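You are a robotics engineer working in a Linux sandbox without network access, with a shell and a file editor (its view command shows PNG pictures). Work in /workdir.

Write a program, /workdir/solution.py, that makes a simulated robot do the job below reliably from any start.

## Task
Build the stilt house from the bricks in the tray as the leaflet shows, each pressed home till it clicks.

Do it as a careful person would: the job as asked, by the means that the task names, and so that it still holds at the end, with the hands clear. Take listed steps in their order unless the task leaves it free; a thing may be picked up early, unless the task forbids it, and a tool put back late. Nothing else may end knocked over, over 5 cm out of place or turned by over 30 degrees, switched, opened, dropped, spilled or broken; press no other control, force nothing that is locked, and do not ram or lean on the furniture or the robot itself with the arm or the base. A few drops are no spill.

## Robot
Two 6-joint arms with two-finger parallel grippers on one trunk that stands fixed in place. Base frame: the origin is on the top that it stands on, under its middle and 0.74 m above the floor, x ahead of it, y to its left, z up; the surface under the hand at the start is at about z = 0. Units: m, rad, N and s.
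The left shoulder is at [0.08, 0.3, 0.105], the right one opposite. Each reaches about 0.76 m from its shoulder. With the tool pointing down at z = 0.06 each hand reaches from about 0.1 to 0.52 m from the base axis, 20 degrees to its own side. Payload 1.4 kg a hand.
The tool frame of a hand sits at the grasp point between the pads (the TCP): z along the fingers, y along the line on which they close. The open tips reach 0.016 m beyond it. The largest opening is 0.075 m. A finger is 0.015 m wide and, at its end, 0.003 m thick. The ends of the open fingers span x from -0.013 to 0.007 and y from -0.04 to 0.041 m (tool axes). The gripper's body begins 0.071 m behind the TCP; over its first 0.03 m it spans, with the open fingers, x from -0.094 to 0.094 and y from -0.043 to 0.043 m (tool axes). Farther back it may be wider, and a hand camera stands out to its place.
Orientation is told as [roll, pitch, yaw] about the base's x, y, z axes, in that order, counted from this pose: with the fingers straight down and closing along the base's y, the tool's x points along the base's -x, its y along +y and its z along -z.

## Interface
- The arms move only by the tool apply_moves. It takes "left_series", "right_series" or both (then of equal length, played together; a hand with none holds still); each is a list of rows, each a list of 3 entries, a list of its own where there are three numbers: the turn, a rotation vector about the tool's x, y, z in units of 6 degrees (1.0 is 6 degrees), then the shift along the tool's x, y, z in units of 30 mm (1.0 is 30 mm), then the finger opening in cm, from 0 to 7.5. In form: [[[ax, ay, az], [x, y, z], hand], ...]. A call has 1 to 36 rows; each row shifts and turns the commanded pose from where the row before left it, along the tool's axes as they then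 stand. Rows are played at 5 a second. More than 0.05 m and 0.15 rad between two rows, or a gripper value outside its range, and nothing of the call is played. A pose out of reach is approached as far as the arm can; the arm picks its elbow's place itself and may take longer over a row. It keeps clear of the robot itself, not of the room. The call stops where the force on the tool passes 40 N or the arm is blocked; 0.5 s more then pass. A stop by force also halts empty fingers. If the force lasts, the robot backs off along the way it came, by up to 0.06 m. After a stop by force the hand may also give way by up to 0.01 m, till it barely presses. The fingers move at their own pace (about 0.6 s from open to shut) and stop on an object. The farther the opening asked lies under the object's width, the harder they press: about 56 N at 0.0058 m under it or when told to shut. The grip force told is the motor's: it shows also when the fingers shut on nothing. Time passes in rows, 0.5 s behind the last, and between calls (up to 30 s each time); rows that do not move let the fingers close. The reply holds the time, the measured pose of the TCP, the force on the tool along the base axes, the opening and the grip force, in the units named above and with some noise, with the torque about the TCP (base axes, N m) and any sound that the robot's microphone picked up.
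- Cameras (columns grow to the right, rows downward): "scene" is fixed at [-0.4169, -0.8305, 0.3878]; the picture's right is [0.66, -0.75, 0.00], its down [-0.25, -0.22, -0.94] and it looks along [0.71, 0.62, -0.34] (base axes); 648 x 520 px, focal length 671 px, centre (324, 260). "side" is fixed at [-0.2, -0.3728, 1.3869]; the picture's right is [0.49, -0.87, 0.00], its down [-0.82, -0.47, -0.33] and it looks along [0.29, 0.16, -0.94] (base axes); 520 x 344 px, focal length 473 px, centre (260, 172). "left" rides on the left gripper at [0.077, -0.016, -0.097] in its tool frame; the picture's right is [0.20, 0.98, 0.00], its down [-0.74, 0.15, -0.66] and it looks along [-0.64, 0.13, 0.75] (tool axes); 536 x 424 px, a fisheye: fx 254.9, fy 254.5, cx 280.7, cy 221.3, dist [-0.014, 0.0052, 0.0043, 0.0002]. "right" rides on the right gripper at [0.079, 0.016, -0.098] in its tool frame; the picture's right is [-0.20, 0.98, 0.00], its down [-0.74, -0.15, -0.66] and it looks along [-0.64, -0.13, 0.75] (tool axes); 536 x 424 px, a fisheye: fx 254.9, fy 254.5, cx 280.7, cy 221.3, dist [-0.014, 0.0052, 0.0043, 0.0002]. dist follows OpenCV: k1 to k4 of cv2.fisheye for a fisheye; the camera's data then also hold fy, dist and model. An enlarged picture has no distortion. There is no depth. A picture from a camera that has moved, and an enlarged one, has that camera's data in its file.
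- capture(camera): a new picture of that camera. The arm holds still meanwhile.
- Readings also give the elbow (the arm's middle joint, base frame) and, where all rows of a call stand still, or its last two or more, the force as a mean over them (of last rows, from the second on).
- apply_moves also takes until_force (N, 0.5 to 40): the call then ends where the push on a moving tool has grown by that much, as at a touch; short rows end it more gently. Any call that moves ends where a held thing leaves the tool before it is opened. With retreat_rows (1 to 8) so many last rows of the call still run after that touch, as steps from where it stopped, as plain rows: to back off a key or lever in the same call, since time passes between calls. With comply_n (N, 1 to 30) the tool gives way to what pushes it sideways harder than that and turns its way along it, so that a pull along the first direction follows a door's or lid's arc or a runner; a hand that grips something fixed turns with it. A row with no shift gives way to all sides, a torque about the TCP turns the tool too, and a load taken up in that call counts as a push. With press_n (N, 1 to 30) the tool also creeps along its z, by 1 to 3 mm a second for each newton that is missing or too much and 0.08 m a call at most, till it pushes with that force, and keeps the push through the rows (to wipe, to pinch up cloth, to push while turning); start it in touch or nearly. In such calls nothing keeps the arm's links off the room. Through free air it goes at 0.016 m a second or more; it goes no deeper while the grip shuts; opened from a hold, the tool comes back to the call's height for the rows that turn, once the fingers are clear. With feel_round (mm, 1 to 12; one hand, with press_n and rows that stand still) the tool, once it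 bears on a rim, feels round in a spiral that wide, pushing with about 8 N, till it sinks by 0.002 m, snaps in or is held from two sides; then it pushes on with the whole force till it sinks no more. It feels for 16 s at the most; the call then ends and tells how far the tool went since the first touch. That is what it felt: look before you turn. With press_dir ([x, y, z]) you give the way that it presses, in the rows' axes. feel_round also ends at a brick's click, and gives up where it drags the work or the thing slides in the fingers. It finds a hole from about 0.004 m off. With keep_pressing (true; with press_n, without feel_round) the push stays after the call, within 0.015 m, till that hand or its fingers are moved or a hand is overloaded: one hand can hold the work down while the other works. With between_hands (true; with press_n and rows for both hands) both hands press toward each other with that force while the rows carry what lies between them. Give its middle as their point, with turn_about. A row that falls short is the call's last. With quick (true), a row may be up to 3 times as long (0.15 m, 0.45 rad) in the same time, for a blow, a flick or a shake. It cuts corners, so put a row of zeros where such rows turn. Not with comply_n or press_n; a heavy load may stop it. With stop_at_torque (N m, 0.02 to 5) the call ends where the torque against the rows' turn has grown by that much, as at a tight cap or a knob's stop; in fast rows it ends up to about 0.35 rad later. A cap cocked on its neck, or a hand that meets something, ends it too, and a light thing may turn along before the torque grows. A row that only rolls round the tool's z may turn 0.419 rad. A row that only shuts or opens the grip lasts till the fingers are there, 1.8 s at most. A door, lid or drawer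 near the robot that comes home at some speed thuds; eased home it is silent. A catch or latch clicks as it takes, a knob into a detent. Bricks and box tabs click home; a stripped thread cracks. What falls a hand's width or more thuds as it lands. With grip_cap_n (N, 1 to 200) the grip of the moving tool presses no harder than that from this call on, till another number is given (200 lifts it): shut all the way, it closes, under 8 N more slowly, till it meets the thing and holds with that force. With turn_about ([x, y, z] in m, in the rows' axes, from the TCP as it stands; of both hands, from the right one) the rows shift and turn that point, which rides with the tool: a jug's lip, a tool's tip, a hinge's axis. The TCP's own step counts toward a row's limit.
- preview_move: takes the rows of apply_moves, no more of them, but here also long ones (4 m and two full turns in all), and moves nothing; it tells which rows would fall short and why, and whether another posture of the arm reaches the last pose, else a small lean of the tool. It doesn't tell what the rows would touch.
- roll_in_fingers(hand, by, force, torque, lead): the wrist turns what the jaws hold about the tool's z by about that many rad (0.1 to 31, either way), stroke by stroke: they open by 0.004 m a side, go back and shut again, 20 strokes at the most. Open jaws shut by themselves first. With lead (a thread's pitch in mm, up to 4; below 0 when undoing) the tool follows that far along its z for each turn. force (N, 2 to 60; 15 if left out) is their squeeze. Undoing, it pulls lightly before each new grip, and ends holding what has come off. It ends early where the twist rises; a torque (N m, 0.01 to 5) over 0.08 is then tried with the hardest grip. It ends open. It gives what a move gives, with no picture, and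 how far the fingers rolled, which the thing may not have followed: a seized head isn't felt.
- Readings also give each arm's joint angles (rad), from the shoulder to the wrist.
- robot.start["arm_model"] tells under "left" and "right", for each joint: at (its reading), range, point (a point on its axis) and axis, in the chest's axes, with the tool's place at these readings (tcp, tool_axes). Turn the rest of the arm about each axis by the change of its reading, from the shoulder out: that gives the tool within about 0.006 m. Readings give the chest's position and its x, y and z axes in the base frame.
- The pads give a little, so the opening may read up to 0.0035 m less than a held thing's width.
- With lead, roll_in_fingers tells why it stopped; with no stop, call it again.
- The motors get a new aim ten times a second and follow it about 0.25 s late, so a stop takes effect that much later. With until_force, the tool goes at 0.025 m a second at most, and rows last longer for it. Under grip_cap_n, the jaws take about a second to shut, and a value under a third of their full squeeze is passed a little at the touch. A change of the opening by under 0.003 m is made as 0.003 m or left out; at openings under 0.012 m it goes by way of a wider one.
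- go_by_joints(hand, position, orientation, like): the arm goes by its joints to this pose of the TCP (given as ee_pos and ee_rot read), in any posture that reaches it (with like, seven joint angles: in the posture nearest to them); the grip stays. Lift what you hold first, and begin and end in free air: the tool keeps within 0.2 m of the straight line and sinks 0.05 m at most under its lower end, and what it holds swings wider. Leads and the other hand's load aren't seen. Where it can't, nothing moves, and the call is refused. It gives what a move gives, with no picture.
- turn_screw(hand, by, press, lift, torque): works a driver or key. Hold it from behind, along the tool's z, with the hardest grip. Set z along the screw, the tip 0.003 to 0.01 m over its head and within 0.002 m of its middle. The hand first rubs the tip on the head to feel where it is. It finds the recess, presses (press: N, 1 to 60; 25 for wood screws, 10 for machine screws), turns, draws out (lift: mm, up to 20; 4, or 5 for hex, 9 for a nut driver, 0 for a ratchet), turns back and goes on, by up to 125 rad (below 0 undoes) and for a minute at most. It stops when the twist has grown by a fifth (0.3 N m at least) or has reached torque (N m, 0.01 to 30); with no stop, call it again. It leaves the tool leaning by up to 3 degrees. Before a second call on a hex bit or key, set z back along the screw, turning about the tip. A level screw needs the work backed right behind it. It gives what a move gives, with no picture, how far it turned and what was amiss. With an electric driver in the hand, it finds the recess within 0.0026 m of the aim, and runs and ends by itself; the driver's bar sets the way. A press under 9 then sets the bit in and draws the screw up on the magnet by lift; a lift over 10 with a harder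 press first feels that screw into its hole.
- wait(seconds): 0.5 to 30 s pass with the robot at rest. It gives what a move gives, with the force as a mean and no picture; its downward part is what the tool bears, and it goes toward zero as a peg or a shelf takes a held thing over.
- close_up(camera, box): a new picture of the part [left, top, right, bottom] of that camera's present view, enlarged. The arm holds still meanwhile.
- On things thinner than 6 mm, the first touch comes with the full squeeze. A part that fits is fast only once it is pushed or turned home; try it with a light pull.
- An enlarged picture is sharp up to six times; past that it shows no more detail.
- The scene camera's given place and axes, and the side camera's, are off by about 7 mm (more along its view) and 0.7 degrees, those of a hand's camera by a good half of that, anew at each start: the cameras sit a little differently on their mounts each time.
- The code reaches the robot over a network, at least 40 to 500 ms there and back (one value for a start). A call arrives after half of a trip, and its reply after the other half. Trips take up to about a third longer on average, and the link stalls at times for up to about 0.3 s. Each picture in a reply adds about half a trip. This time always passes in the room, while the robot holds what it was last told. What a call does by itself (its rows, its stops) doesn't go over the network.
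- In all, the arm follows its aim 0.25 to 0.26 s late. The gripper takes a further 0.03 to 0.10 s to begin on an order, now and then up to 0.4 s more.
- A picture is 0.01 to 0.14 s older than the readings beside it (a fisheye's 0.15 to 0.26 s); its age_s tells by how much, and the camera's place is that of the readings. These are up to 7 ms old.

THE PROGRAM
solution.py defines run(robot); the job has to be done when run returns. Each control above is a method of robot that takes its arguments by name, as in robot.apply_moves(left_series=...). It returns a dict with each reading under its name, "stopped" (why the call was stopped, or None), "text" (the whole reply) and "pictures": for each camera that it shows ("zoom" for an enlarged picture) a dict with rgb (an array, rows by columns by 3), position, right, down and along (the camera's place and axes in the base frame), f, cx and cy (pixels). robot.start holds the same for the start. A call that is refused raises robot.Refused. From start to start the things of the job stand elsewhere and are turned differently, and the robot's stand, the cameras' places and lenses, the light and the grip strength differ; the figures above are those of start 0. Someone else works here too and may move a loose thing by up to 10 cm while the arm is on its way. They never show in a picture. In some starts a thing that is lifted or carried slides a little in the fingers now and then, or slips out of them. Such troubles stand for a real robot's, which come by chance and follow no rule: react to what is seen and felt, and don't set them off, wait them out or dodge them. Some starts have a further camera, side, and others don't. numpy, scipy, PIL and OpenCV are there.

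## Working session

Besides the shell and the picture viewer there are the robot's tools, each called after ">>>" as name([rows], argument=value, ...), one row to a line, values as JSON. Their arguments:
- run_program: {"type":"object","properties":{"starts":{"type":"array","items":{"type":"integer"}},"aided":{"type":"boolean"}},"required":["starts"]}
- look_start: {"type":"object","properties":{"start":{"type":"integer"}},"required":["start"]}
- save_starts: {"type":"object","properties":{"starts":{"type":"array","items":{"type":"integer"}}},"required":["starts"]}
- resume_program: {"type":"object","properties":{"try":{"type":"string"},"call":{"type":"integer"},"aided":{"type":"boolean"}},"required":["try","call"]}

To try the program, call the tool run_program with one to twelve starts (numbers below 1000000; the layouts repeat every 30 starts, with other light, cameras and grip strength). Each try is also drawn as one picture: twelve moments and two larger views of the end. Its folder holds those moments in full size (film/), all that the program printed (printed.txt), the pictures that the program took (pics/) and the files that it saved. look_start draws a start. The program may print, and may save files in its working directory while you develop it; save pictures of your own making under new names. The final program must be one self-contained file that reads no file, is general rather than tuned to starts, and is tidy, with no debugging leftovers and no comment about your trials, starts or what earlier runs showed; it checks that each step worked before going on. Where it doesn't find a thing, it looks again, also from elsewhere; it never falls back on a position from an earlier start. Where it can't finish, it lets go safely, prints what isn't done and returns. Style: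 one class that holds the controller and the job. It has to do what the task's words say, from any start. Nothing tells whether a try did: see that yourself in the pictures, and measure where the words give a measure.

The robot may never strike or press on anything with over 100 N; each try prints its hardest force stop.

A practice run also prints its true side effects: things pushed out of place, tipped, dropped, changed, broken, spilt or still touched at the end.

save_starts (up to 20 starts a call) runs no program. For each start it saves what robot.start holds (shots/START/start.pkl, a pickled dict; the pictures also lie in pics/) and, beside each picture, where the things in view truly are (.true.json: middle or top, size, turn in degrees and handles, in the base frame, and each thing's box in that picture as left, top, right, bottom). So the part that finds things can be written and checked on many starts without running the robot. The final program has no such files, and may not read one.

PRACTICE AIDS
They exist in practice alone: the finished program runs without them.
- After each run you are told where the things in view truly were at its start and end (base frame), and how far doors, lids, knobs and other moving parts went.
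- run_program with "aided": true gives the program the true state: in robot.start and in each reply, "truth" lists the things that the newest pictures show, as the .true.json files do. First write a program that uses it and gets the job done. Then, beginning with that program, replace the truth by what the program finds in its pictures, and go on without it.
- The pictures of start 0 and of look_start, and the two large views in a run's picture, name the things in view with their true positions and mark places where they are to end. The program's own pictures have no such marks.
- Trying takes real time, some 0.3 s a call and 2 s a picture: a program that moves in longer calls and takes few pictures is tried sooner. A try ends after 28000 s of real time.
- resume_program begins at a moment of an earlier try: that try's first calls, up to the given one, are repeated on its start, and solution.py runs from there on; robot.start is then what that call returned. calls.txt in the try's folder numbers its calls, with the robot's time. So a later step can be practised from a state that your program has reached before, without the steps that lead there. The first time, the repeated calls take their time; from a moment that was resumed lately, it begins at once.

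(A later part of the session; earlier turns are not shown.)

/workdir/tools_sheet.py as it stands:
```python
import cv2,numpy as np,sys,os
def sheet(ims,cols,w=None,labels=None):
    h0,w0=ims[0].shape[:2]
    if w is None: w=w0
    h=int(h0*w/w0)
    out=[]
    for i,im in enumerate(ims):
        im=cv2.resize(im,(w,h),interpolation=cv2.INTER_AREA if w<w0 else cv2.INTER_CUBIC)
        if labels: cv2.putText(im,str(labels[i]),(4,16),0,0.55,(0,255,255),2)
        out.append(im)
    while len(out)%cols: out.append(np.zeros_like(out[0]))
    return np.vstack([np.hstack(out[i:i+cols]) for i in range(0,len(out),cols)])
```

>>> run_program(starts=[1])

```text
start 1: the program ran to its end; ended at 1 s after 9 calls; force stops 0; side effects: none; picture: runs/004_start1/film.png
truly, at the start (base frame, m): green base plate middle [0.365, -0.223, 0.009], turned 150.0 degrees; brown two-by-two brick middle [0.303, -0.573, 0.016], turned 92.0 degrees; brown two-by-two brick middle [0.239, -0.479, 0.016], turned -92.0 degrees; brown two-by-two brick middle [0.341, -0.101, 0.016], turned 39.0 degrees; brown two-by-two brick middle [0.3, -0.422, 0.016], turned 92.0 degrees; beige three-by-six building plate middle [0.367, -0.542, 0.009], turned 92.0 degrees; beige three-by-six building plate middle [0.37, 0.021, 0.009], turned -89.0 degrees; white one-by-four window frame middle [0.089, -0.046, 0.021], turned -154.0 degrees; white one-by-four window frame middle [0.434, -0.53, 0.025], turned 52.0 degrees; yellow one-by-four window frame middle [0.35, 0.138, 0.021], turned 56.0 degrees; yellow one-by-four window frame middle [0.231, 0.038, 0.025], turned 87.0 degrees; red three-by-four sloped brick middle [0.368, -0.437, 0.016], turned -177.0 degrees; red three-by-four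 sloped brick middle [0.292, -0.018, 0.016], turned 102.0 degrees; black two-by-four building plate middle [0.24, -0.557, 0.009], turned 88.0 degrees; grey two-by-two sloped brick middle [0.239, -0.418, 0.016], turned 91.0 degrees; blue two-by-two brick middle [0.428, -0.014, 0.016], turned -78.0 degrees
truly, at the end (base frame, m): green base plate middle [0.365, -0.223, 0.009], turned 150.0 degrees; brown two-by-two brick middle [0.303, -0.573, 0.016], turned 92.0 degrees; brown two-by-two brick middle [0.239, -0.479, 0.016], turned -92.0 degrees; brown two-by-two brick middle [0.341, -0.101, 0.016], turned 39.0 degrees; brown two-by-two brick middle [0.3, -0.422, 0.016], turned 92.0 degrees; beige three-by-six building plate middle [0.367, -0.542, 0.009], turned 92.0 degrees; beige three-by-six building plate middle [0.37, 0.021, 0.009], turned -89.0 degrees; white one-by-four window frame middle [0.089, -0.046, 0.021], turned -154.0 degrees; white one-by-four window frame middle [0.434, -0.53, 0.025], turned 52.0 degrees; yellow one-by-four window frame middle [0.35, 0.138, 0.021], turned 56.0 degrees; yellow one-by-four window frame middle [0.231, 0.038, 0.025], turned 87.0 degrees; red three-by-four sloped brick middle [0.368, -0.437, 0.016], turned -177.0 degrees; red three-by-four sloped brick middle [0.292, -0.018, 0.016], turned 102.0 degrees; black two-by-four building plate middle [0.24, -0.557, 0.009], turned 88.0 degrees; grey two-by-two sloped brick middle [0.239, -0.418, 0.016], turned 91.0 degrees; blue two-by-two brick middle [0.428, -0.014, 0.016], turned -78.0 degrees
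.2363, -0.9348]), 'along': array([ 0.698 , -0.6217, -0.3553]), 'f': 1590.9, 'cx': 367.9, 'cy': 323.6, 'age_s': 0.071}
5.78 times; it has an f, cx and cy of its own (520, 648, 3) {'position': array([-0.2849,  0.5217,  0.4915]), 'right': array([-0.6651, -0.7468,  0.    ]), 'down': array([-0.2653,  0.2363, -0.9348]), 'along': array([ 0.698 , -0.6217, -0.3553]), 'f': 3977.2, 'cx': 838.2, 'cy': 635.6, 'age_s': 0.084}
5.20 times; it has an f, cx and cy of its own (520, 648, 3) {'position': array([-0.2849,  0.5217,  0.4915]), 'right': array([-0.6651, -0.7468,  0.    ]), 'down': array([-0.2653,  0.2363, -0.9348]), 'along': array([ 0.698 , -0.6217, -0.3553]), 'f': 3579.5, 'cx': 344.8, 'cy': 650.0, 'age_s': 0.088}
6.12 times; it has an f, cx and cy of its own (520, 648, 3) {'position': array([-0.2849,  0.5217,  0.4915]), 'right': array([-0.6651, -0.7468,  0.    ]), 'down': array([-0.2653,  0.2363, -0.9348]), 'along': array([ 0.698 , -0.6217, -0.3553]), 'f': 4211.2, 'cx': 792.0, 'cy': 336.5, 'age_s': 0.102}
5.78 times; it has an f, cx and cy of its own (520, 648, 3) {'position': array([-0.2849,  0.5217,  0.4915]), 'right': array([-0.6651, -0.7468,  0.    ]), 'down': array([-0.2653,  0.2363, -0.9348]), 'along': array([ 0.698 , -0.6217, -0.3553]), 'f': 3977.2, 'cx': 202.7, 'cy': 462.2, 'age_s': 0.115}
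5.89 times; it has an f, cx and cy of its own (520, 648, 3) {'position': array([-0.2849,  0.5217,  0.4915]), 'right': array([-0.6651, -0.7468,  0.    ]), 'down': array([-0.2653,  0.2363, -0.9348]), 'along': array([ 0.698 , -0.6217, -0.3553]), 'f': 4055.1, 'cx': 671.6, 'cy': 24.4, 'age_s': 0.053}
5.89 times; it has an f, cx and cy of its own (520, 648, 3) {'position': array([-0.2849,  0.5217,  0.4915]), 'right': array([-0.6651, -0.7468,  0.    ]), 'down': array([-0.2653,  0.2363, -0.9348]), 'along': array([ 0.698 , -0.6217, -0.3553]), 'f': 4055.1, 'cx': 23.6, 'cy': 215.8, 'age_s': 0.076}
8.67 times; it has an f, cx and cy of its own (520, 648, 3) {'position': array([-0.2849,  0.5217,  0.4915]), 'right': array([-0.6651, -0.7468,  0.    ]), 'down': array([-0.2653,  0.2363, -0.9348]), 'along': array([ 0.698 , -0.6217, -0.3553]), 'f': 5965.9, 'cx': 315.3, 'cy': 130.0, 'age_s': 0.08}
8.67 times; it has an f, cx and cy of its own (520, 648, 3) {'position': array([-0.2849,  0.5217,  0.4915]), 'right': array([-0.6651, -0.7468,  0.    ]), 'down': array([-0.2653,  0.2363, -0.9348]), 'along': array([ 0.698 , -0.6217, -0.3553]), 'f': 5965.9, 'cx': -248.0, 'cy': 216.7, 'age_s': 0.103}
```

```bash
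cd /workdir; ls -R runs/004_start1; cat runs/004_start1/calls.txt; head -c 600 runs/004_start1/printed.txt; python3 -c "
from tools_sheet import *
import glob
f=sorted(glob.glob('runs/004_start1/pics/*zoom*.png'))
print(f)
cv2.imwrite('v/a.png',sheet([cv2.imread(x) for x in f],3))
"
```

```text
runs/004_start1:
calls.txt
film
film.png
pics
printed.txt
solution.py

runs/004_start1/film:
00_0s.png
01_0s.png
02_0s.png
03_0s.png
04_0s.png
05_0s.png
06_1s.png
07_1s.png
08_1s.png
09_1s.png
10_1s.png
11_1s.png

runs/004_start1/pics:
000_left.json
000_left.png
000_right.json
000_right.png
000_scene.json
000_scene.png
000_side.json
000_side.png
001_zoom.json
001_zoom.png
002_zoom.json
002_zoom.png
003_zoom.json
003_zoom.png
004_zoom.json
004_zoom.png
005_zoom.json
005_zoom.png
006_zoom.json
006_zoom.png
007_zoom.json
007_zoom.png
008_zoom.json
008_zoom.png
009_zoom.json
009_zoom.png
1 0.1 s close_up
2 0.1 s close_up
3 0.2 s close_up
4 0.3 s close_up
5 0.4 s close_up
6 0.4 s close_up
7 0.5 s close_up
8 0.6 s close_up
9 0.7 s close_up
['Refused', 'start']
2.31 times; it has an f, cx and cy of its own (520, 648, 3) {'position': array([-0.2849,  0.5217,  0.4915]), 'right': array([-0.6651, -0.7468,  0.    ]), 'down': array([-0.2653,  0.2363, -0.9348]), 'along': array([ 0.698 , -0.6217, -0.3553]), 'f': 1590.9, 'cx': 367.9, 'cy': 323.6, 'age_s': 0.071}
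5.78 times; it has an f, cx and cy of its own (520, 648, 3) {'position': array([-0.2849,  0.5217,  0.4915]), 'right': array([-0.6651, -0.7468,  0.    ]), 'down': array([-0.2653,  0.2363, -0.9348]), 'along': array([ 0.698 , -0.6217, -0.3553]), 'f': 3977.2, 'cx': 838.2, 'cy': 635.6,['runs/004_start1/pics/001_zoom.png', 'runs/004_start1/pics/002_zoom.png', 'runs/004_start1/pics/003_zoom.png', 'runs/004_start1/pics/004_zoom.png', 'runs/004_start1/pics/005_zoom.png', 'runs/004_start1/pics/006_zoom.png', 'runs/004_start1/pics/007_zoom.png', 'runs/004_start1/pics/008_zoom.png', 'runs/004_start1/pics/009_zoom.png']
```

View /workdir/v/a.png

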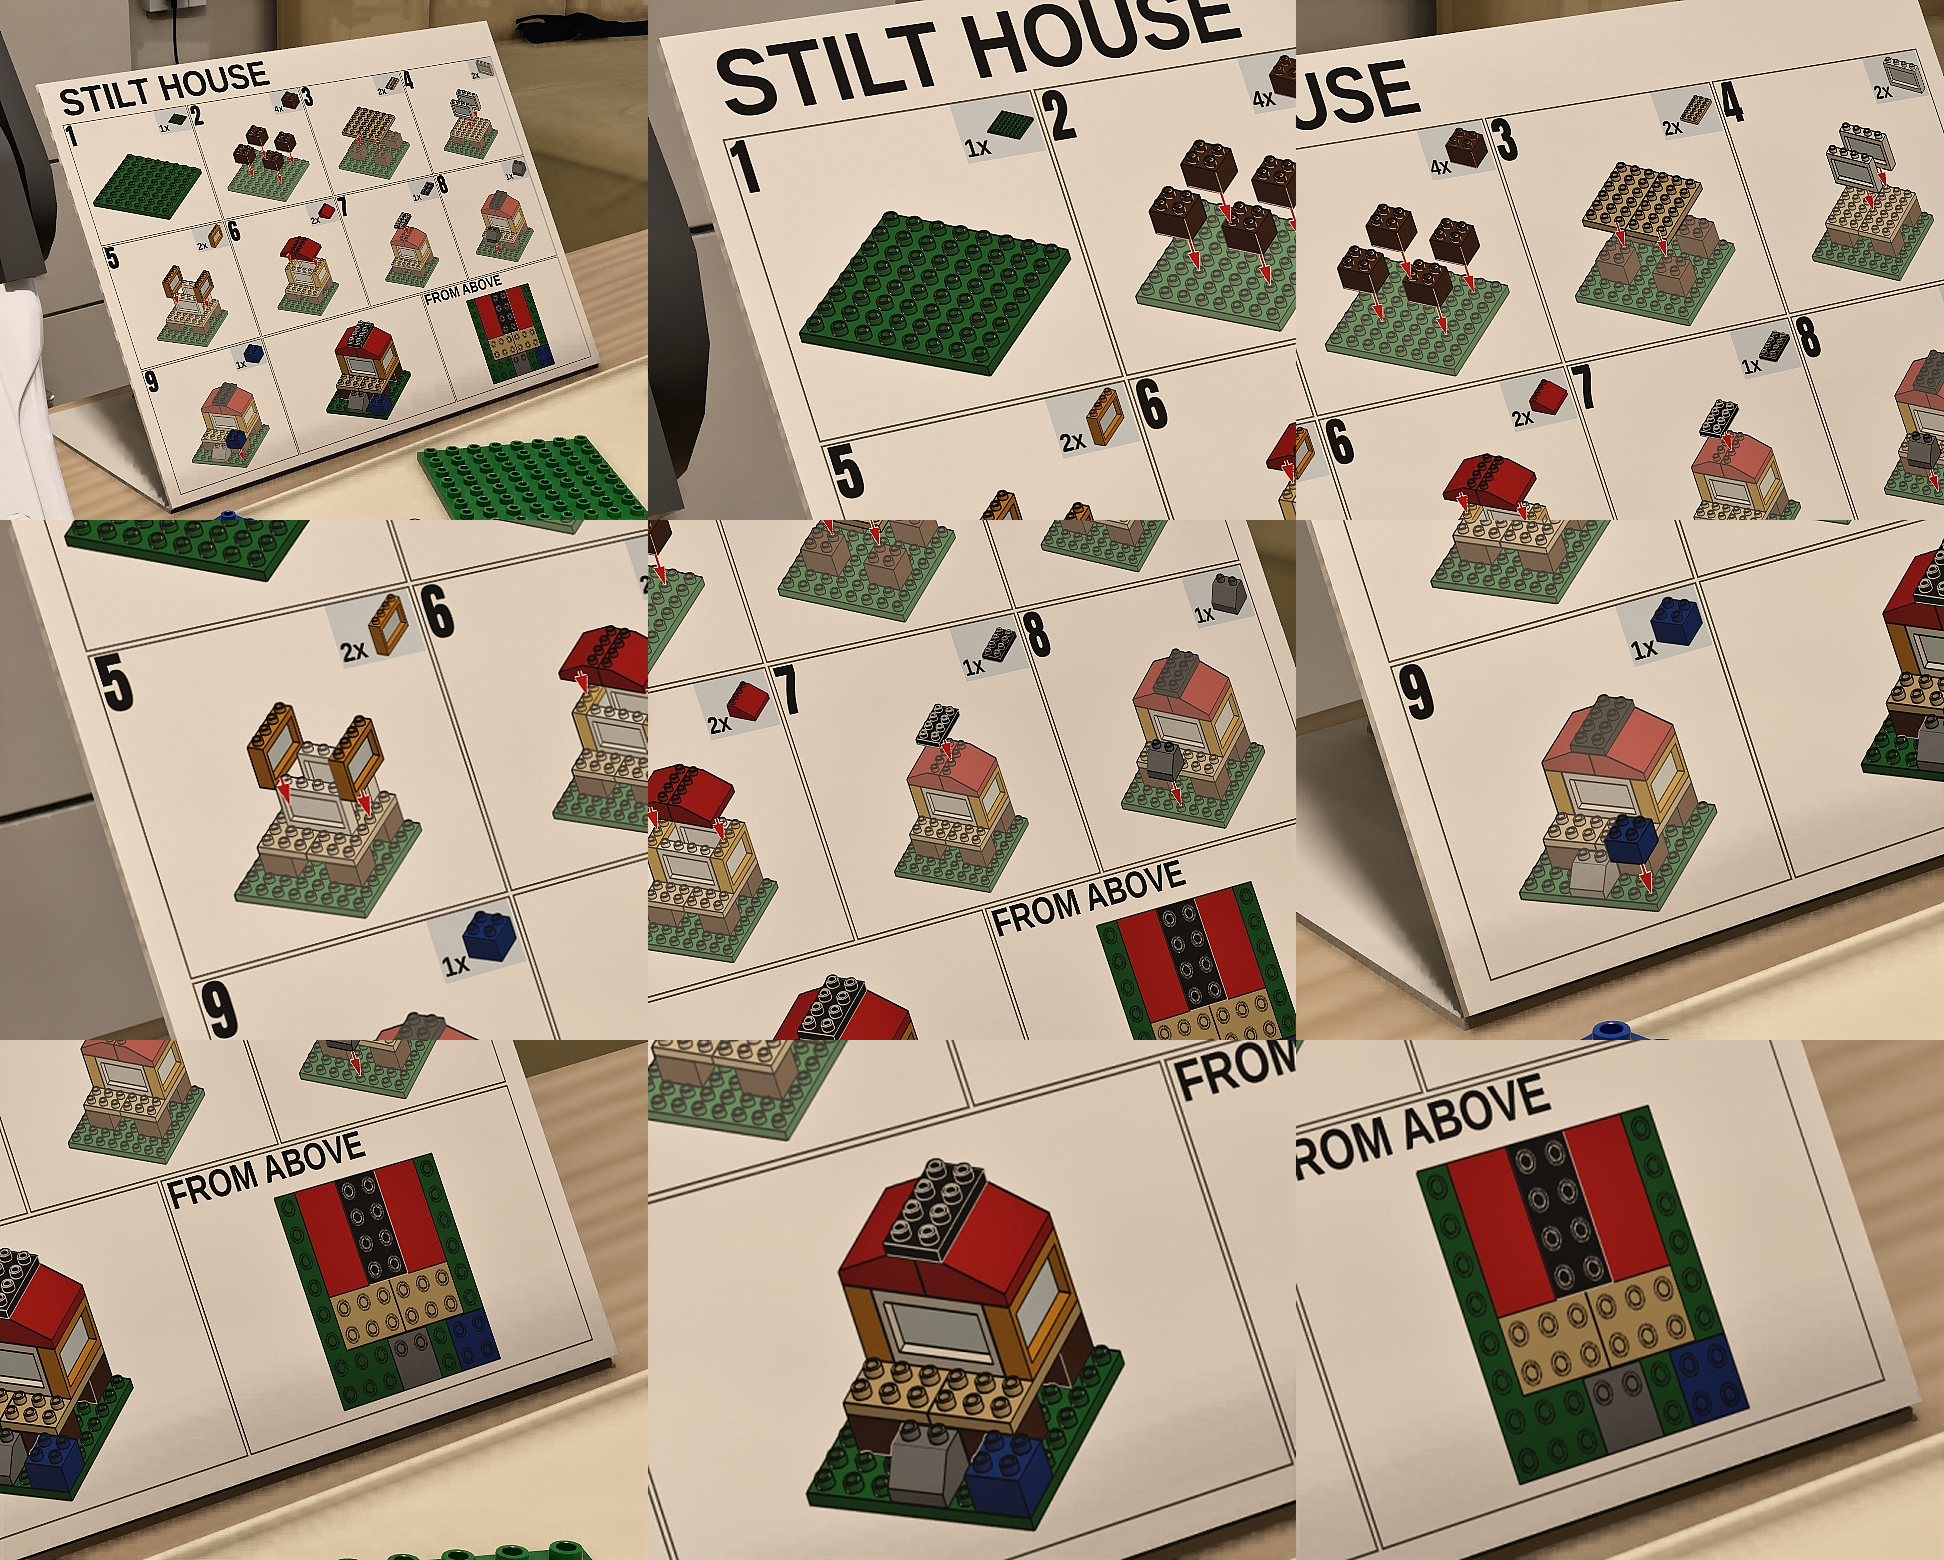

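```bash
cd /workdir; cat > solution.py <<'E'
import numpy as np, cv2, time, os, sys
from scipy.spatial.transform import Rotation as Rot
def run(robot):
    print(os.getcwd(), os.listdir('.'), os.path.exists('/workdir/tools_sheet.py'), os.cpu_count())
    print(robot.start['truth'])
    def mv(rows,**k):
        t=time.time()
        r=robot.apply_moves(right_series=rows,**k)
        print('%.2fs'%(time.time()-t), r['clock'], r['right_ee_pos'], r['right_ee_rot'], r['right_ft_force'], r['right_width'], r['stopped'], list(r['pictures']))
        return r
    r=mv([[[0,0,0],[0,0,0],7.5]])
    print(r['text']); print([k for k in r])
    mv([[[0,0,0],[0,0,0],7.5]])
    mv([[[0,0,0],[1,0,0],7.5]]*3)
    mv([[[0,0,0],[0,0,0],7.5]])
    mv([[[0,0,0],[0,0,0],7.5]]*3)
    for i in range(8): mv([[[0,0,0],[0,1/30,0],7.5]])
    for i in range(8): mv([[[0,0,0],[0,-1/30,0],7.5]])
    for i in range(8): mv([[[0,0,0],[1/30,0,0],7.5]])
    for i in range(8): mv([[[0,0,0],[-1/30,0,0],7.5]])
    for i in range(8): mv([[[0,0,0],[0,0,1/30],7.5]])
    for i in range(8): mv([[[0,0,0],[0,0,-1/30],7.5]])
    for i in range(8): mv([[[0,0,0.1],[0,0,0],7.5]])
    for i in range(8): mv([[[0,0,-0.1],[0,0,0],7.5]])
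    r=robot.preview_move(right_series=[[[0,0,0],[-10,0,0],7.5]]); print(r)
    for cam,box in [('right',[0,0,536,424]),('right',[140,110,420,330]),('right',[200,20,400,180]),('right',[0,0,160,130]),('scene',[330,80,530,240]),('scene',[100,20,300,180])]:
        t=time.time()
        r=robot.close_up(camera=cam,box=box)
        p=r['pictures']['zoom']
        print('%.2fs'%(time.time()-t), r['text'][:300], p['rgb'].shape,{a:b for a,b in p.items() if a!='rgb'}, list(r))
    t=time.time()
    r=robot.capture(camera='right'); print('%.2fs'%(time.time()-t), r['text'], list(r))
    print(r['truth'])
E
```

```text
(no output)
```

>>> run_program(starts=[0], aided=true)

```text
start 0: the program ran to its end; ended at 56 s after 77 calls; force stops 0; side effects: none; picture: runs/005_start0/film.png
truly, at the start (base frame, m): green base plate middle [0.324, -0.205, 0.009], turned 77.0 degrees; brown two-by-two brick middle [0.226, -0.62, 0.012], turned 90.0 degrees; brown two-by-two brick middle [0.189, -0.429, 0.016], turned -92.0 degrees; brown two-by-two brick middle [0.252, -0.016, 0.016], turned 84.0 degrees; brown two-by-two brick middle [0.252, -0.554, 0.016], turned -5.0 degrees; beige three-by-six building plate middle [0.317, -0.492, 0.009], turned 92.0 degrees; beige three-by-six building plate middle [0.353, 0.087, 0.009], turned 78.0 degrees; white one-by-four window frame middle [0.203, 0.049, 0.025], turned 159.0 degrees; white one-by-four window frame middle [0.205, -0.365, 0.025], turned -104.0 degrees; yellow one-by-four window frame middle [0.259, 0.198, 0.021], turned -50.0 degrees; yellow one-by-four window frame middle [0.387, -0.014, 0.025], turned 72.0 degrees; red three-by-four sloped brick middle [0.318, -0.387, 0.016], turned -177.0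 degrees; red three-by-four sloped brick middle [0.318, -0.038, 0.016], turned 3.0 degrees; black two-by-four building plate middle [0.081, -0.537, 0.005], turned -162.0 degrees; grey two-by-two sloped brick middle [0.377, -0.525, 0.016], turned 14.0 degrees; blue two-by-two brick middle [0.233, 0.12, 0.016], turned 104.0 degrees
truly, at the end (base frame, m): green base plate middle [0.324, -0.205, 0.009], turned 77.0 degrees; brown two-by-two brick middle [0.226, -0.62, 0.012], turned 90.0 degrees; brown two-by-two brick middle [0.189, -0.429, 0.016], turned -92.0 degrees; brown two-by-two brick middle [0.252, -0.016, 0.016], turned 84.0 degrees; brown two-by-two brick middle [0.252, -0.554, 0.016], turned -5.0 degrees; beige three-by-six building plate middle [0.317, -0.492, 0.009], turned 92.0 degrees; beige three-by-six building plate middle [0.353, 0.087, 0.009], turned 78.0 degrees; white one-by-four window frame middle [0.203, 0.049, 0.025], turned 159.0 degrees; white one-by-four window frame middle [0.205, -0.365, 0.025], turned -104.0 degrees; yellow one-by-four window frame middle [0.259, 0.198, 0.021], turned -50.0 degrees; yellow one-by-four window frame middle [0.387, -0.014, 0.025], turned 72.0 degrees; red three-by-four sloped brick middle [0.318, -0.387, 0.016], turned -177.0 degrees; red three-by-four sloped brick middle [0.318, -0.038, 0.016], turned 3.0 degrees; black two-by-four building plate middle [0.081, -0.537, 0.005], turned -162.0 degrees; grey two-by-two sloped brick middle [0.377, -0.525, 0.016], turned 14.0 degrees; blue two-by-two brick middle [0.233, 0.12, 0.016], turned 104.0 degrees
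09], 'size': [0.128, 0.128, 0.011], 'yaw': 77.0, 'tilt': 0, 'foot_top_z': [0.004, 0.015]}, {'name': 'brown two-by-two brick', 'centre': [0.226, -0.62, 0.012], 'size': [0.032, 0.032, 0.023], 'yaw': 90.0, 'tilt': 0, 'foot_top_z': [0.0, 0.023]}, {'name': 'brown two-by-two brick', 'centre': [0.189, -0.429, 0.016], 'size': [0.032, 0.032, 0.023], 'yaw': -92.0, 'tilt': 0, 'foot_top_z': [0.004, 0.027]}, {'name': 'brown two-by-two brick', 'centre': [0.252, -0.016, 0.016], 'size': [0.032, 0.032, 0.023], 'yaw': 84.0, 'tilt': 0, 'foot_top_z': [0.004, 0.027]}, {'name': 'brown two-by-two brick', 'centre': [0.252, -0.554, 0.016], 'size': [0.032, 0.032, 0.023], 'yaw': -5.0, 'tilt': 0, 'foot_top_z': [0.004, 0.027]}, {'name': 'beige three-by-six building plate', 'centre': [0.317, -0.492, 0.009], 'size': [0.096, 0.048, 0.011], 'yaw': 92.0, 'tilt': 0, 'foot_top_z': [0.004, 0.015]}, {'name': 'beige three-by-six building plate', 'centre': [0.353, 0.087, 0.009], 'size': [0.096, 0.048, 0.011], 'yaw': 78.0, 'tilt': 0, 'foot_top_z': [0.004, 0.015]}, {'name': 'white one-by-four window frame', 'centre': [0.203, 0.049, 0.025], 'size': [0.064, 0.016, 0.043], 'yaw': 159.0, 'tilt': 0, 'foot_top_z': [0.004, 0.047]}, {'name': 'white one-by-four window frame', 'centre': [0.205, -0.365, 0.025], 'size': [0.064, 0.016, 0.043], 'yaw': -104.0, 'tilt': 0, 'foot_top_z': [0.004, 0.047]}, {'name': 'yellow one-by-four window frame', 'centre': [0.259, 0.198, 0.021], 'size': [0.064, 0.016, 0.043], 'yaw': -50.0, 'tilt': 0, 'foot_top_z': [0.0, 0.043]}, {'name': 'yellow one-by-four window frame', 'centre': [0.387, -0.014, 0.025], 'size': [0.064, 0.016, 0.043], 'yaw': 72.0, 'tilt': 0, 'foot_top_z': [0.004, 0.047]}, {'name': 'red three-by-four sloped brick', 'centre': [0.318, -0.387, 0.016], 'size': [0.048, 0.064, 0.023],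 'yaw': -177.0, 'tilt': 0, 'foot_top_z': [0.004, 0.027]}, {'name': 'red three-by-four sloped brick', 'centre': [0.318, -0.038, 0.016], 'size': [0.048, 0.064, 0.023], 'yaw': 3.0, 'tilt': 0, 'foot_top_z': [0.004, 0.027]}, {'name': 'black two-by-four building plate', 'centre': [0.081, -0.537, 0.005], 'size': [0.064, 0.032, 0.011], 'yaw': -162.0, 'tilt': 0, 'foot_top_z': [0.0, 0.011]}, {'name': 'grey two-by-two sloped brick', 'centre': [0.377, -0.525, 0.016], 'size': [0.032, 0.032, 0.023], 'yaw': 14.0, 'tilt': 0, 'foot_top_z': [0.004, 0.027]}, {'name': 'blue two-by-two brick', 'centre': [0.233, 0.12, 0.016], 'size': [0.032, 0.032, 0.023], 'yaw': 104.0, 'tilt': 0, 'foot_top_z': [0.004, 0.027]}]
```

```bash
cd /workdir; cut -c1-420 runs/005_start0/printed.txt | sed -e 's/right_//g' | head -130; ls runs/005_start0/pics | head -30
```

```text
/workdir/runs/005_start0 ['.link', 'solution.py', 'printed.txt', 'pics'] True 2
[{'name': 'green base plate', 'centre': [0.324, -0.205, 0.009], 'size': [0.128, 0.128, 0.011], 'yaw': 77.0, 'tilt': 0, 'foot_top_z': [0.004, 0.015]}, {'name': 'brown two-by-two brick', 'centre': [0.226, -0.62, 0.012], 'size': [0.032, 0.032, 0.023], 'yaw': 90.0, 'tilt': 0, 'foot_top_z': [0.0, 0.023]}, {'name': 'brown two-by-two brick', 'centre': [0.189, -0.429, 0.016], 'size': [0.032, 0.032, 0.023], 'yaw': -92.0, 'til
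0.69s 0.8 [0.3982, -0.2942, 0.1217] [0.011, 0.019, -0.004] [-0.7, -0.6, -0.3] 0.0751 None []
clock: 0.8
left_ee_pos: [0.3971, 0.2944, 0.1146]
left_ee_rot: [-0.012, 0.012, 0.007]
left_ft_force: [1.0, 0.3, -0.1]
left_mean force: [-0.22, -0.17, 0.05]
left_torque: [-0.03, 0.0, -0.02]
left_width: 0.0751
left_grasp_force: 0.1
left_joint angles: [0.009, 0.438, 0.0, 1.332, 1.384, 1.559, 0.016]
left_elbow: [0.1921, 0.299, 0.3441]
ee_pos: [0.3982, -0.2942, 0.1217]
ee_rot: [0.011, 0.019, -0.004]
ft_force: [-0.7, -0.6, -0.3]
mean force: [-0.16, -0.12, 0.1]
torque: [0.0, 0.0, 0.03]
width: 0.0751
grasp_force: 0.1
joint angles: [0.01, 0.452, 0.0, 1.285, 1.424, 1.56, 0.014]
elbow: [0.1951, -0.2991, 0.3429]
right joints allow a turn about the tool's z of: [2.094, -2.094]
chest position: [-0.0, -0.0001, 0.1049]
chest axes: [[1.0, 0.0, 0.0], [0.0, 1.0, 0.0], [0.0, 0.0, 1.0]]
['stopped', 'text', 'clock', 'left_ee_pos', 'left_ee_rot', 'left_ft_force', 'left_mean force', 'left_torque', 'left_width', 'left_grasp_force', 'left_joint angles', 'left_elbow', 'ee_pos', 'ee_rot', 'ft_force', 'mean force', 'torque', 'width', 'grasp_force', 'joint angles', 'elbow', "right joints allow a turn about the tool's z of", 'chest position', 'chest axes',
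0.66s 1.6 [0.3982, -0.2942, 0.1217] [0.011, 0.019, -0.004] [0.4, -1.0, 0.1] 0.0751 None []
1.10s 2.8 [0.3075, -0.2948, 0.1239] [0.011, 0.037, -0.003] [3.9, 1.8, 1.8] 0.0751 None []
0.70s 3.6 [0.3091, -0.2944, 0.1226] [0.011, 0.031, -0.003] [2.8, 0.6, 1.7] 0.0751 None []
0.93s 4.8 [0.309, -0.2944, 0.1226] [0.011, 0.031, -0.003] [4.0, 0.3, 2.0] 0.0751 None []
0.64s 5.6 [0.309, -0.294, 0.1225] [0.011, 0.031, -0.001] [3.4, 0.6, 1.7] 0.0751 None []
0.80s 6.3 [0.3087, -0.294, 0.1226] [0.011, 0.031, -0.001] [2.9, -0.3, 0.8] 0.0751 None []
0.64s 7.1 [0.3087, -0.2937, 0.1226] [0.011, 0.031, 0.0] [3.4, -0.5, 1.0] 0.0751 None []
0.63s 7.9 [0.3088, -0.2919, 0.1225] [0.011, 0.031, 0.001] [3.4, 0.4, 1.2] 0.0751 None []
0.63s 8.7 [0.3088, -0.2917, 0.1225] [0.011, 0.031, 0.0] [2.1, -0.5, 0.4] 0.0751 None []
0.63s 9.5 [0.3085, -0.2899, 0.1227] [0.011, 0.031, 0.001] [3.2, -0.8, 1.5] 0.0751 None []
0.60s 10.2 [0.3085, -0.2896, 0.1227] [0.011, 0.031, 0.0] [3.9, -0.2, 0.6] 0.0751 None []
0.59s 11.0 [0.3087, -0.2881, 0.1223] [0.011, 0.031, 0.0] [2.6, -1.4, 1.5] 0.0751 None []
0.85s 11.8 [0.3087, -0.2882, 0.1224] [0.011, 0.031, 0.0] [2.1, -0.4, 2.1] 0.0751 None []
0.67s 12.6 [0.3087, -0.2885, 0.1223] [0.011, 0.031, -0.002] [2.4, -0.1, 1.1] 0.0751 None []
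0.68s 13.4 [0.3081, -0.2891, 0.1225] [0.01, 0.032, -0.003] [2.6, 0.4, 0.4] 0.0751 None []
0.62s 14.2 [0.3083, -0.2897, 0.1225] [0.01, 0.032, -0.005] [2.0, 1.4, 0.9] 0.0751 None []
0.66s 14.9 [0.3083, -0.2898, 0.1225] [0.01, 0.032, -0.005] [2.9, 0.9, 0.7] 0.0751 None []
0.66s 15.7 [0.3084, -0.2906, 0.1227] [0.011, 0.032, -0.007] [3.2, 1.1, 0.6] 0.0751 None []
0.67s 16.5 [0.3083, -0.2915, 0.1227] [0.011, 0.032, -0.009] [1.9, 0.2, 0.6] 0.0751 None []
0.77s 17.3 [0.3084, -0.2922, 0.1227] [0.011, 0.032, -0.009] [2.2, 0.8, 0.6] 0.0751 None []
0.58s 18.1 [0.3082, -0.2922, 0.1226] [0.011, 0.033, -0.009] [4.3, 0.6, 1.7] 0.0751 None []
0.59s 18.8 [0.307, -0.2922, 0.1221] [0.011, 0.033, -0.009] [4.6, 0.6, 0.5] 0.0751 None []
0.59s 19.6 [0.307, -0.2923, 0.1221] [0.011, 0.033, -0.009] [3.0, 0.9, 1.5] 0.0751 None []
0.66s 20.4 [0.3052, -0.2924, 0.1217] [0.011, 0.035, -0.009] [2.6, -0.1, 1.6] 0.0751 None []
0.65s 21.2 [0.3051, -0.2925, 0.122] [0.01, 0.033, -0.009] [2.7, 0.8, 1.1] 0.0751 None []
0.64s 21.9 [0.3037, -0.2925, 0.1223] [0.01, 0.033, -0.009] [4.3, 1.4, 2.0] 0.0751 None []
0.84s 22.7 [0.3028, -0.2927, 0.122] [0.01, 0.033, -0.007] [3.6, 0.9, 1.4] 0.0751 None []
0.66s 23.5 [0.3022, -0.2926, 0.1226] [0.01, 0.031, -0.007] [3.2, 1.2, 0.9] 0.0751 None []
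0.65s 24.3 [0.3014, -0.2926, 0.1222] [0.01, 0.033, -0.007] [2.6, 0.4, 0.8] 0.0751 None []
0.66s 25.1 [0.3014, -0.2925, 0.1222] [0.01, 0.033, -0.007] [2.9, 0.3, 0.5] 0.0751 None []
0.69s 25.9 [0.3014, -0.2927, 0.1221] [0.01, 0.033, -0.007] [1.6, -0.4, 0.9] 0.0751 None []
0.63s 26.6 [0.3013, -0.2927, 0.1221] [0.01, 0.033, -0.007] [0.0, -0.7, -0.4] 0.0751 None []
0.64s 27.4 [0.3013, -0.2927, 0.1221] [0.01, 0.033, -0.007] [-1.0, 0.3, -1.6] 0.0751 None []
0.84s 28.2 [0.3015, -0.2927, 0.122] [0.01, 0.033, -0.007] [-2.4, 0.9, -1.1] 0.0751 None []
0.65s 29.0 [0.3016, -0.2928, 0.122] [0.01, 0.033, -0.009] [-2.8, 0.4, -1.5] 0.0751 None []
0.88s 29.8 [0.3021, -0.293, 0.1224] [0.01, 0.031, -0.009] [-3.3, 0.9, -1.8] 0.0751 None []
0.65s 30.5 [0.3022, -0.293, 0.1224] [0.01, 0.031, -0.009] [-3.9, 0.8, -1.7] 0.0751 None []
0.72s 31.4 [0.3032, -0.293, 0.1223] [0.011, 0.028, -0.009] [-2.6, 0.0, -0.8] 0.0751 None []
0.65s 32.2 [0.3041, -0.2928, 0.122] [0.011, 0.024, -0.009] [-3.1, 1.0, 1.6] 0.0751 None []
0.61s 33.0 [0.3044, -0.2928, 0.1219] [0.011, 0.022, -0.009] [-2.6, 0.7, -0.4] 0.0751 None []
0.74s 33.8 [0.3055, -0.2929, 0.1217] [0.01, 0.019, -0.009] [-2.6, 0.9, 0.1] 0.0751 None []
0.55s 34.5 [0.3067, -0.2929, 0.1214] [0.01, 0.012, -0.009] [-0.9, 0.4, 0.2] 0.0751 None []
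0.56s 35.3 [0.3079, -0.2929, 0.1211] [0.011, 0.009, -0.009] [-1.2, 0.4, 1.3] 0.0751 None []
0.56s 36.1 [0.3082, -0.2929, 0.121] [0.011, 0.007, -0.009] [-0.5, -0.1, 1.1] 0.0751 None []
0.58s 36.9 [0.3082, -0.2929, 0.1209] [0.011, 0.007, -0.009] [0.6, 0.9, 1.5] 0.0751 None []
0.55s 37.7 [0.3079, -0.2929, 0.121] [0.011, 0.009, -0.009] [-0.9, 0.3, -0.2] 0.0751 None []
0.58s 38.4 [0.3078, -0.293, 0.121] [0.011, 0.009, -0.009] [-2.6, 0.0, -0.1] 0.0751 None []
0.76s 39.2 [0.3077, -0.293, 0.1211] [0.011, 0.009, -0.009] [-2.4, -0.8, -0.7] 0.0751 None []
0.72s 40.2 [0.3076, -0.293, 0.1211] [0.011, 0.009, -0.009] [-1.8, -0.3, -0.7] 0.0751 None []
0.58s 41.0 [0.3075, -0.2931, 0.1212] [0.011, 0.01, -0.009] [-3.1, -0.6, -1.2] 0.0751 None []
0.57s 41.8 [0.3068, -0.2933, 0.1215] [0.01, 0.014, -0.009] [-2.9, 0.7, -1.3] 0.0751 None []
0.60s 42.6 [0.3057, -0.293, 0.1216] [0.01, 0.017, -0.009] [-3.3, 0.3, -1.5] 0.0751 None []
0.56s 43.3 [0.3057, -0.2931, 0.1217] [0.01, 0.017, -0.011] [-3.5, 1.3, -2.2] 0.0751 None []
0.61s 44.1 [0.3057, -0.2931, 0.1217] [0.011, 0.018, -0.012] [-2.6, 0.0, -2.2] 0.0751 None []
0.80s 44.9 [0.3058, -0.293, 0.1218] [0.011, 0.017, -0.019] [-2.5, -0.2, -1.7] 0.0751 None []
0.63s 45.7 [0.3059, -0.2929, 0.1219] [0.01, 0.018, -0.029] [-2.6, 0.3, -1.8] 0.0751 None []
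0.63s 46.5 [0.306, -0.2927, 0.1219] [0.011, 0.018, -0.04] [-4.0, 0.2, -1.9] 0.0751 None []
0.62s 47.2 [0.306, -0.2939, 0.1222] [0.01, 0.018, -0.052] [-2.5, 0.5, -1.8] 0.0751 None []
0.62s 48.0 [0.3061, -0.2935, 0.1222] [0.01, 0.018, -0.063] [-2.4, -0.1, -1.8] 0.0751 None []
0.62s 48.8 [0.3064, -0.2933, 0.1222] [0.01, 0.017, -0.072] [-3.0, 1.9, -1.6] 0.0751 None []
0.65s 49.6 [0.3065, -0.2932, 0.1221] [0.01, 0.016, -0.073] [-2.2, -0.1, -1.3] 0.0751 None []
0.83s 50.4 [0.3066, -0.2933, 0.1222] [0.01, 0.016, -0.071] [-0.8, 0.2, -0.7] 0.0751 None []
0.64s 51.1 [0.3066, -0.2932, 0.1222] [0.01, 0.016, -0.069] [-2.3, 0.5, -2.0] 0.0751 None []
0.64s 51.9 [0.3066, -0.2935, 0.1222] [0.01, 0.016, -0.058] [-2.7, -0.8, -2.0] 0.0751 None []
0.64s 52.7 [0.3067, -0.2932, 0.1223] [0.01, 0.015, -0.05] [-2.0, 0.0, -1.3] 0.0751 None []
0.65s 53.5 [0.3067, -0.2935, 0.1223] [0.011, 0.016, -0.035] [-1.7, 0.4, -1.0] 0.0751 None []
0.66s 54.3 [0.3067, -0.2937, 0.1223] [0.011, 0.016, -0.028] [-1.5, 0.6, -0.8] 0.0751 None []
0.63s 55.0 [0.3066, -0.2937, 0.1224] [0.011, 0.016, -0.019] [-2.6, -1.3, -0.5] 0.0751 None []
{'stopped': None, 'text': 'right hand would fall short: row 1 (row 1: joint 4 at its end (1 is at the shoulder); short by 0.164 m and 0.0 rad; no clear posture reaches the last pose from here; it does with the tool turned by [0.0, -0.524, 0.0] rad about the base axes)', 'right hand would fall short': 'row 1 (row 1: joint 4 at its end (1 is at the shoulder); short by 0.164 m and 0.0 rad; no clear posture reaches the l
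0.95s 0.49 times; it has an f, cx and cy of its own (536, 536, 3) {'position': array([ 0.2299, -0.2772,  0.2223]), 'right': array([0.2188, 0.9757, 0.0072]), 'down': array([ 0.7458, -0.1721,  0.6436]), 'along': array([ 0.6292, -0.1354, -0.7654]), 'f': 124.9, 'cx': 267.8, 'cy': 267.8, 'age_s': 0.201} ['stopped', 'text', '0.49 times; it has an f, cx and cy of its own', 'truth', 'pictures']
0.76s 1.58 times; it has an f, cx and cy of its own (536, 536, 3) {'position': array([ 0.2299, -0.2773,  0.2223]), 'right': array([0.2178, 0.976 , 0.0072]), 'down': array([ 0.746 , -0.1713,  0.6436]), 'along': array([ 0.6293, -0.1347, -0.7653]), 'f': 402.2, 'cx': 269.5, 'cy': 270.8, 'age_s': 0.187} ['stopped', 'text', '1.58 times; it has an f, cx and cy of its own', 'truth', 'pictures']
0.65s 1.91 times; it has an f, cx and cy of its own (536, 536, 3) {'position': array([ 0.2299, -0.2775,  0.2223]), 'right': array([0.2171, 0.9761, 0.0072]), 'down': array([ 0.7461, -0.1707,  0.6437]), 'along': array([ 0.6295, -0.1343, -0.7653]), 'f': 486.0, 'cx': 208.3, 'cy': 584.6, 'age_s': 0.197} ['stopped', 'text', '1.91 times; it has an f, cx and cy of its own', 'truth', 'pictures']
0.62s 1.21 times; it has an f, cx and cy of its own (536, 536, 3) {'position': array([ 0.2299, -0.2775,  0.2223]), 'right': array([0.2167, 0.9762, 0.0072]), 'down': array([ 0.7462, -0.1704,  0.6437]), 'along': array([ 0.6295, -0.134 , -0.7653]), 'f': 309.0, 'cx': 662.5, 'cy': 662.5, 'age_s': 0.206} ['stopped', 'text', '1.21 times; it has an f, cx and cy of its own', 'truth', 'pictures']
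0.58s 3.24 times; it has an f, cx and cy of its own (520, 648, 3) {'position': array([-0.4169, -0.8305,  0.3878]), 'right': array([ 0.6596, -0.7516,  0.    ]), 'down': array([-0.2536, -0.2226, -0.9414]), 'along': array([ 0.7075,  0.6209, -0.3374]), 'f': 2174.5, 'cx': -19.4, 'cy': 584.0, 'age_s': 0.056} ['stopped', 'text', '3.24 times; it has an f, cx and cy of its own', 'truth', 'pictures']
0.53s 3.24 times; it has an f, cx and cy of its own (520, 648, 3) {'position': array([-0.4169, -0.8305,  0.3878]), 'right': array([ 0.6596, -0.7516,  0.    ]), 'down': array([-0.2536, -0.2226, -0.9414]), 'along': array([ 0.7075,  0.6209, -0.3374]), 'f': 2174.5, 'cx': 725.8, 'cy': 778.4, 'age_s': 0.042} ['stopped', 'text', '3.24 times; it has an f, cx and cy of its own', 'truth', 'pictures']
0.72s taken ['stopped', 'text', 'taken', 'truth', 'pictures']
[{'name': 'green base plate', 'centre': [0.324, -0.205, 0.009], 'size': [0.128, 0.128, 0.011], 'yaw': 77.0, 'tilt': 0, 'foot_top_z': [0.004, 0.015]}, {'name': 'brown two-by-two brick', 'centre': [0.226, -0.62, 0.012], 'size': [0.032, 0.032, 0.023], 'yaw': 90.0, 'tilt': 0, 'foot_top_z': [0.0, 0.023]}, {'name': 'brown two-by-two brick', 'centre': [0.189, -0.429, 0.016], 'size': [0.032, 0.032, 0.023], 'yaw': -92.0, 'til
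000_left.json
000_left.png
000_right.json
000_right.png
000_scene.json
000_scene.png
000_side.json
000_side.png
081_zoom.json
081_zoom.png
082_zoom.json
082_zoom.png
083_zoom.json
083_zoom.png
084_zoom.json
084_zoom.png
085_zoom.json
085_zoom.png
086_zoom.json
086_zoom.png
087_right.json
087_right.png
```

```bash
cd /workdir; python3 -c "
from tools_sheet import *
import glob
f=sorted(glob.glob('runs/005_start0/pics/08*zoom*.png'))
ims=[cv2.imread(x) for x in f]
ims=[cv2.copyMakeBorder(i,0,536-i.shape[0],0,648-i.shape[1],0) for i in ims]
cv2.imwrite('v/a.png',sheet(ims,3))
"
```

```text
(no output)
```

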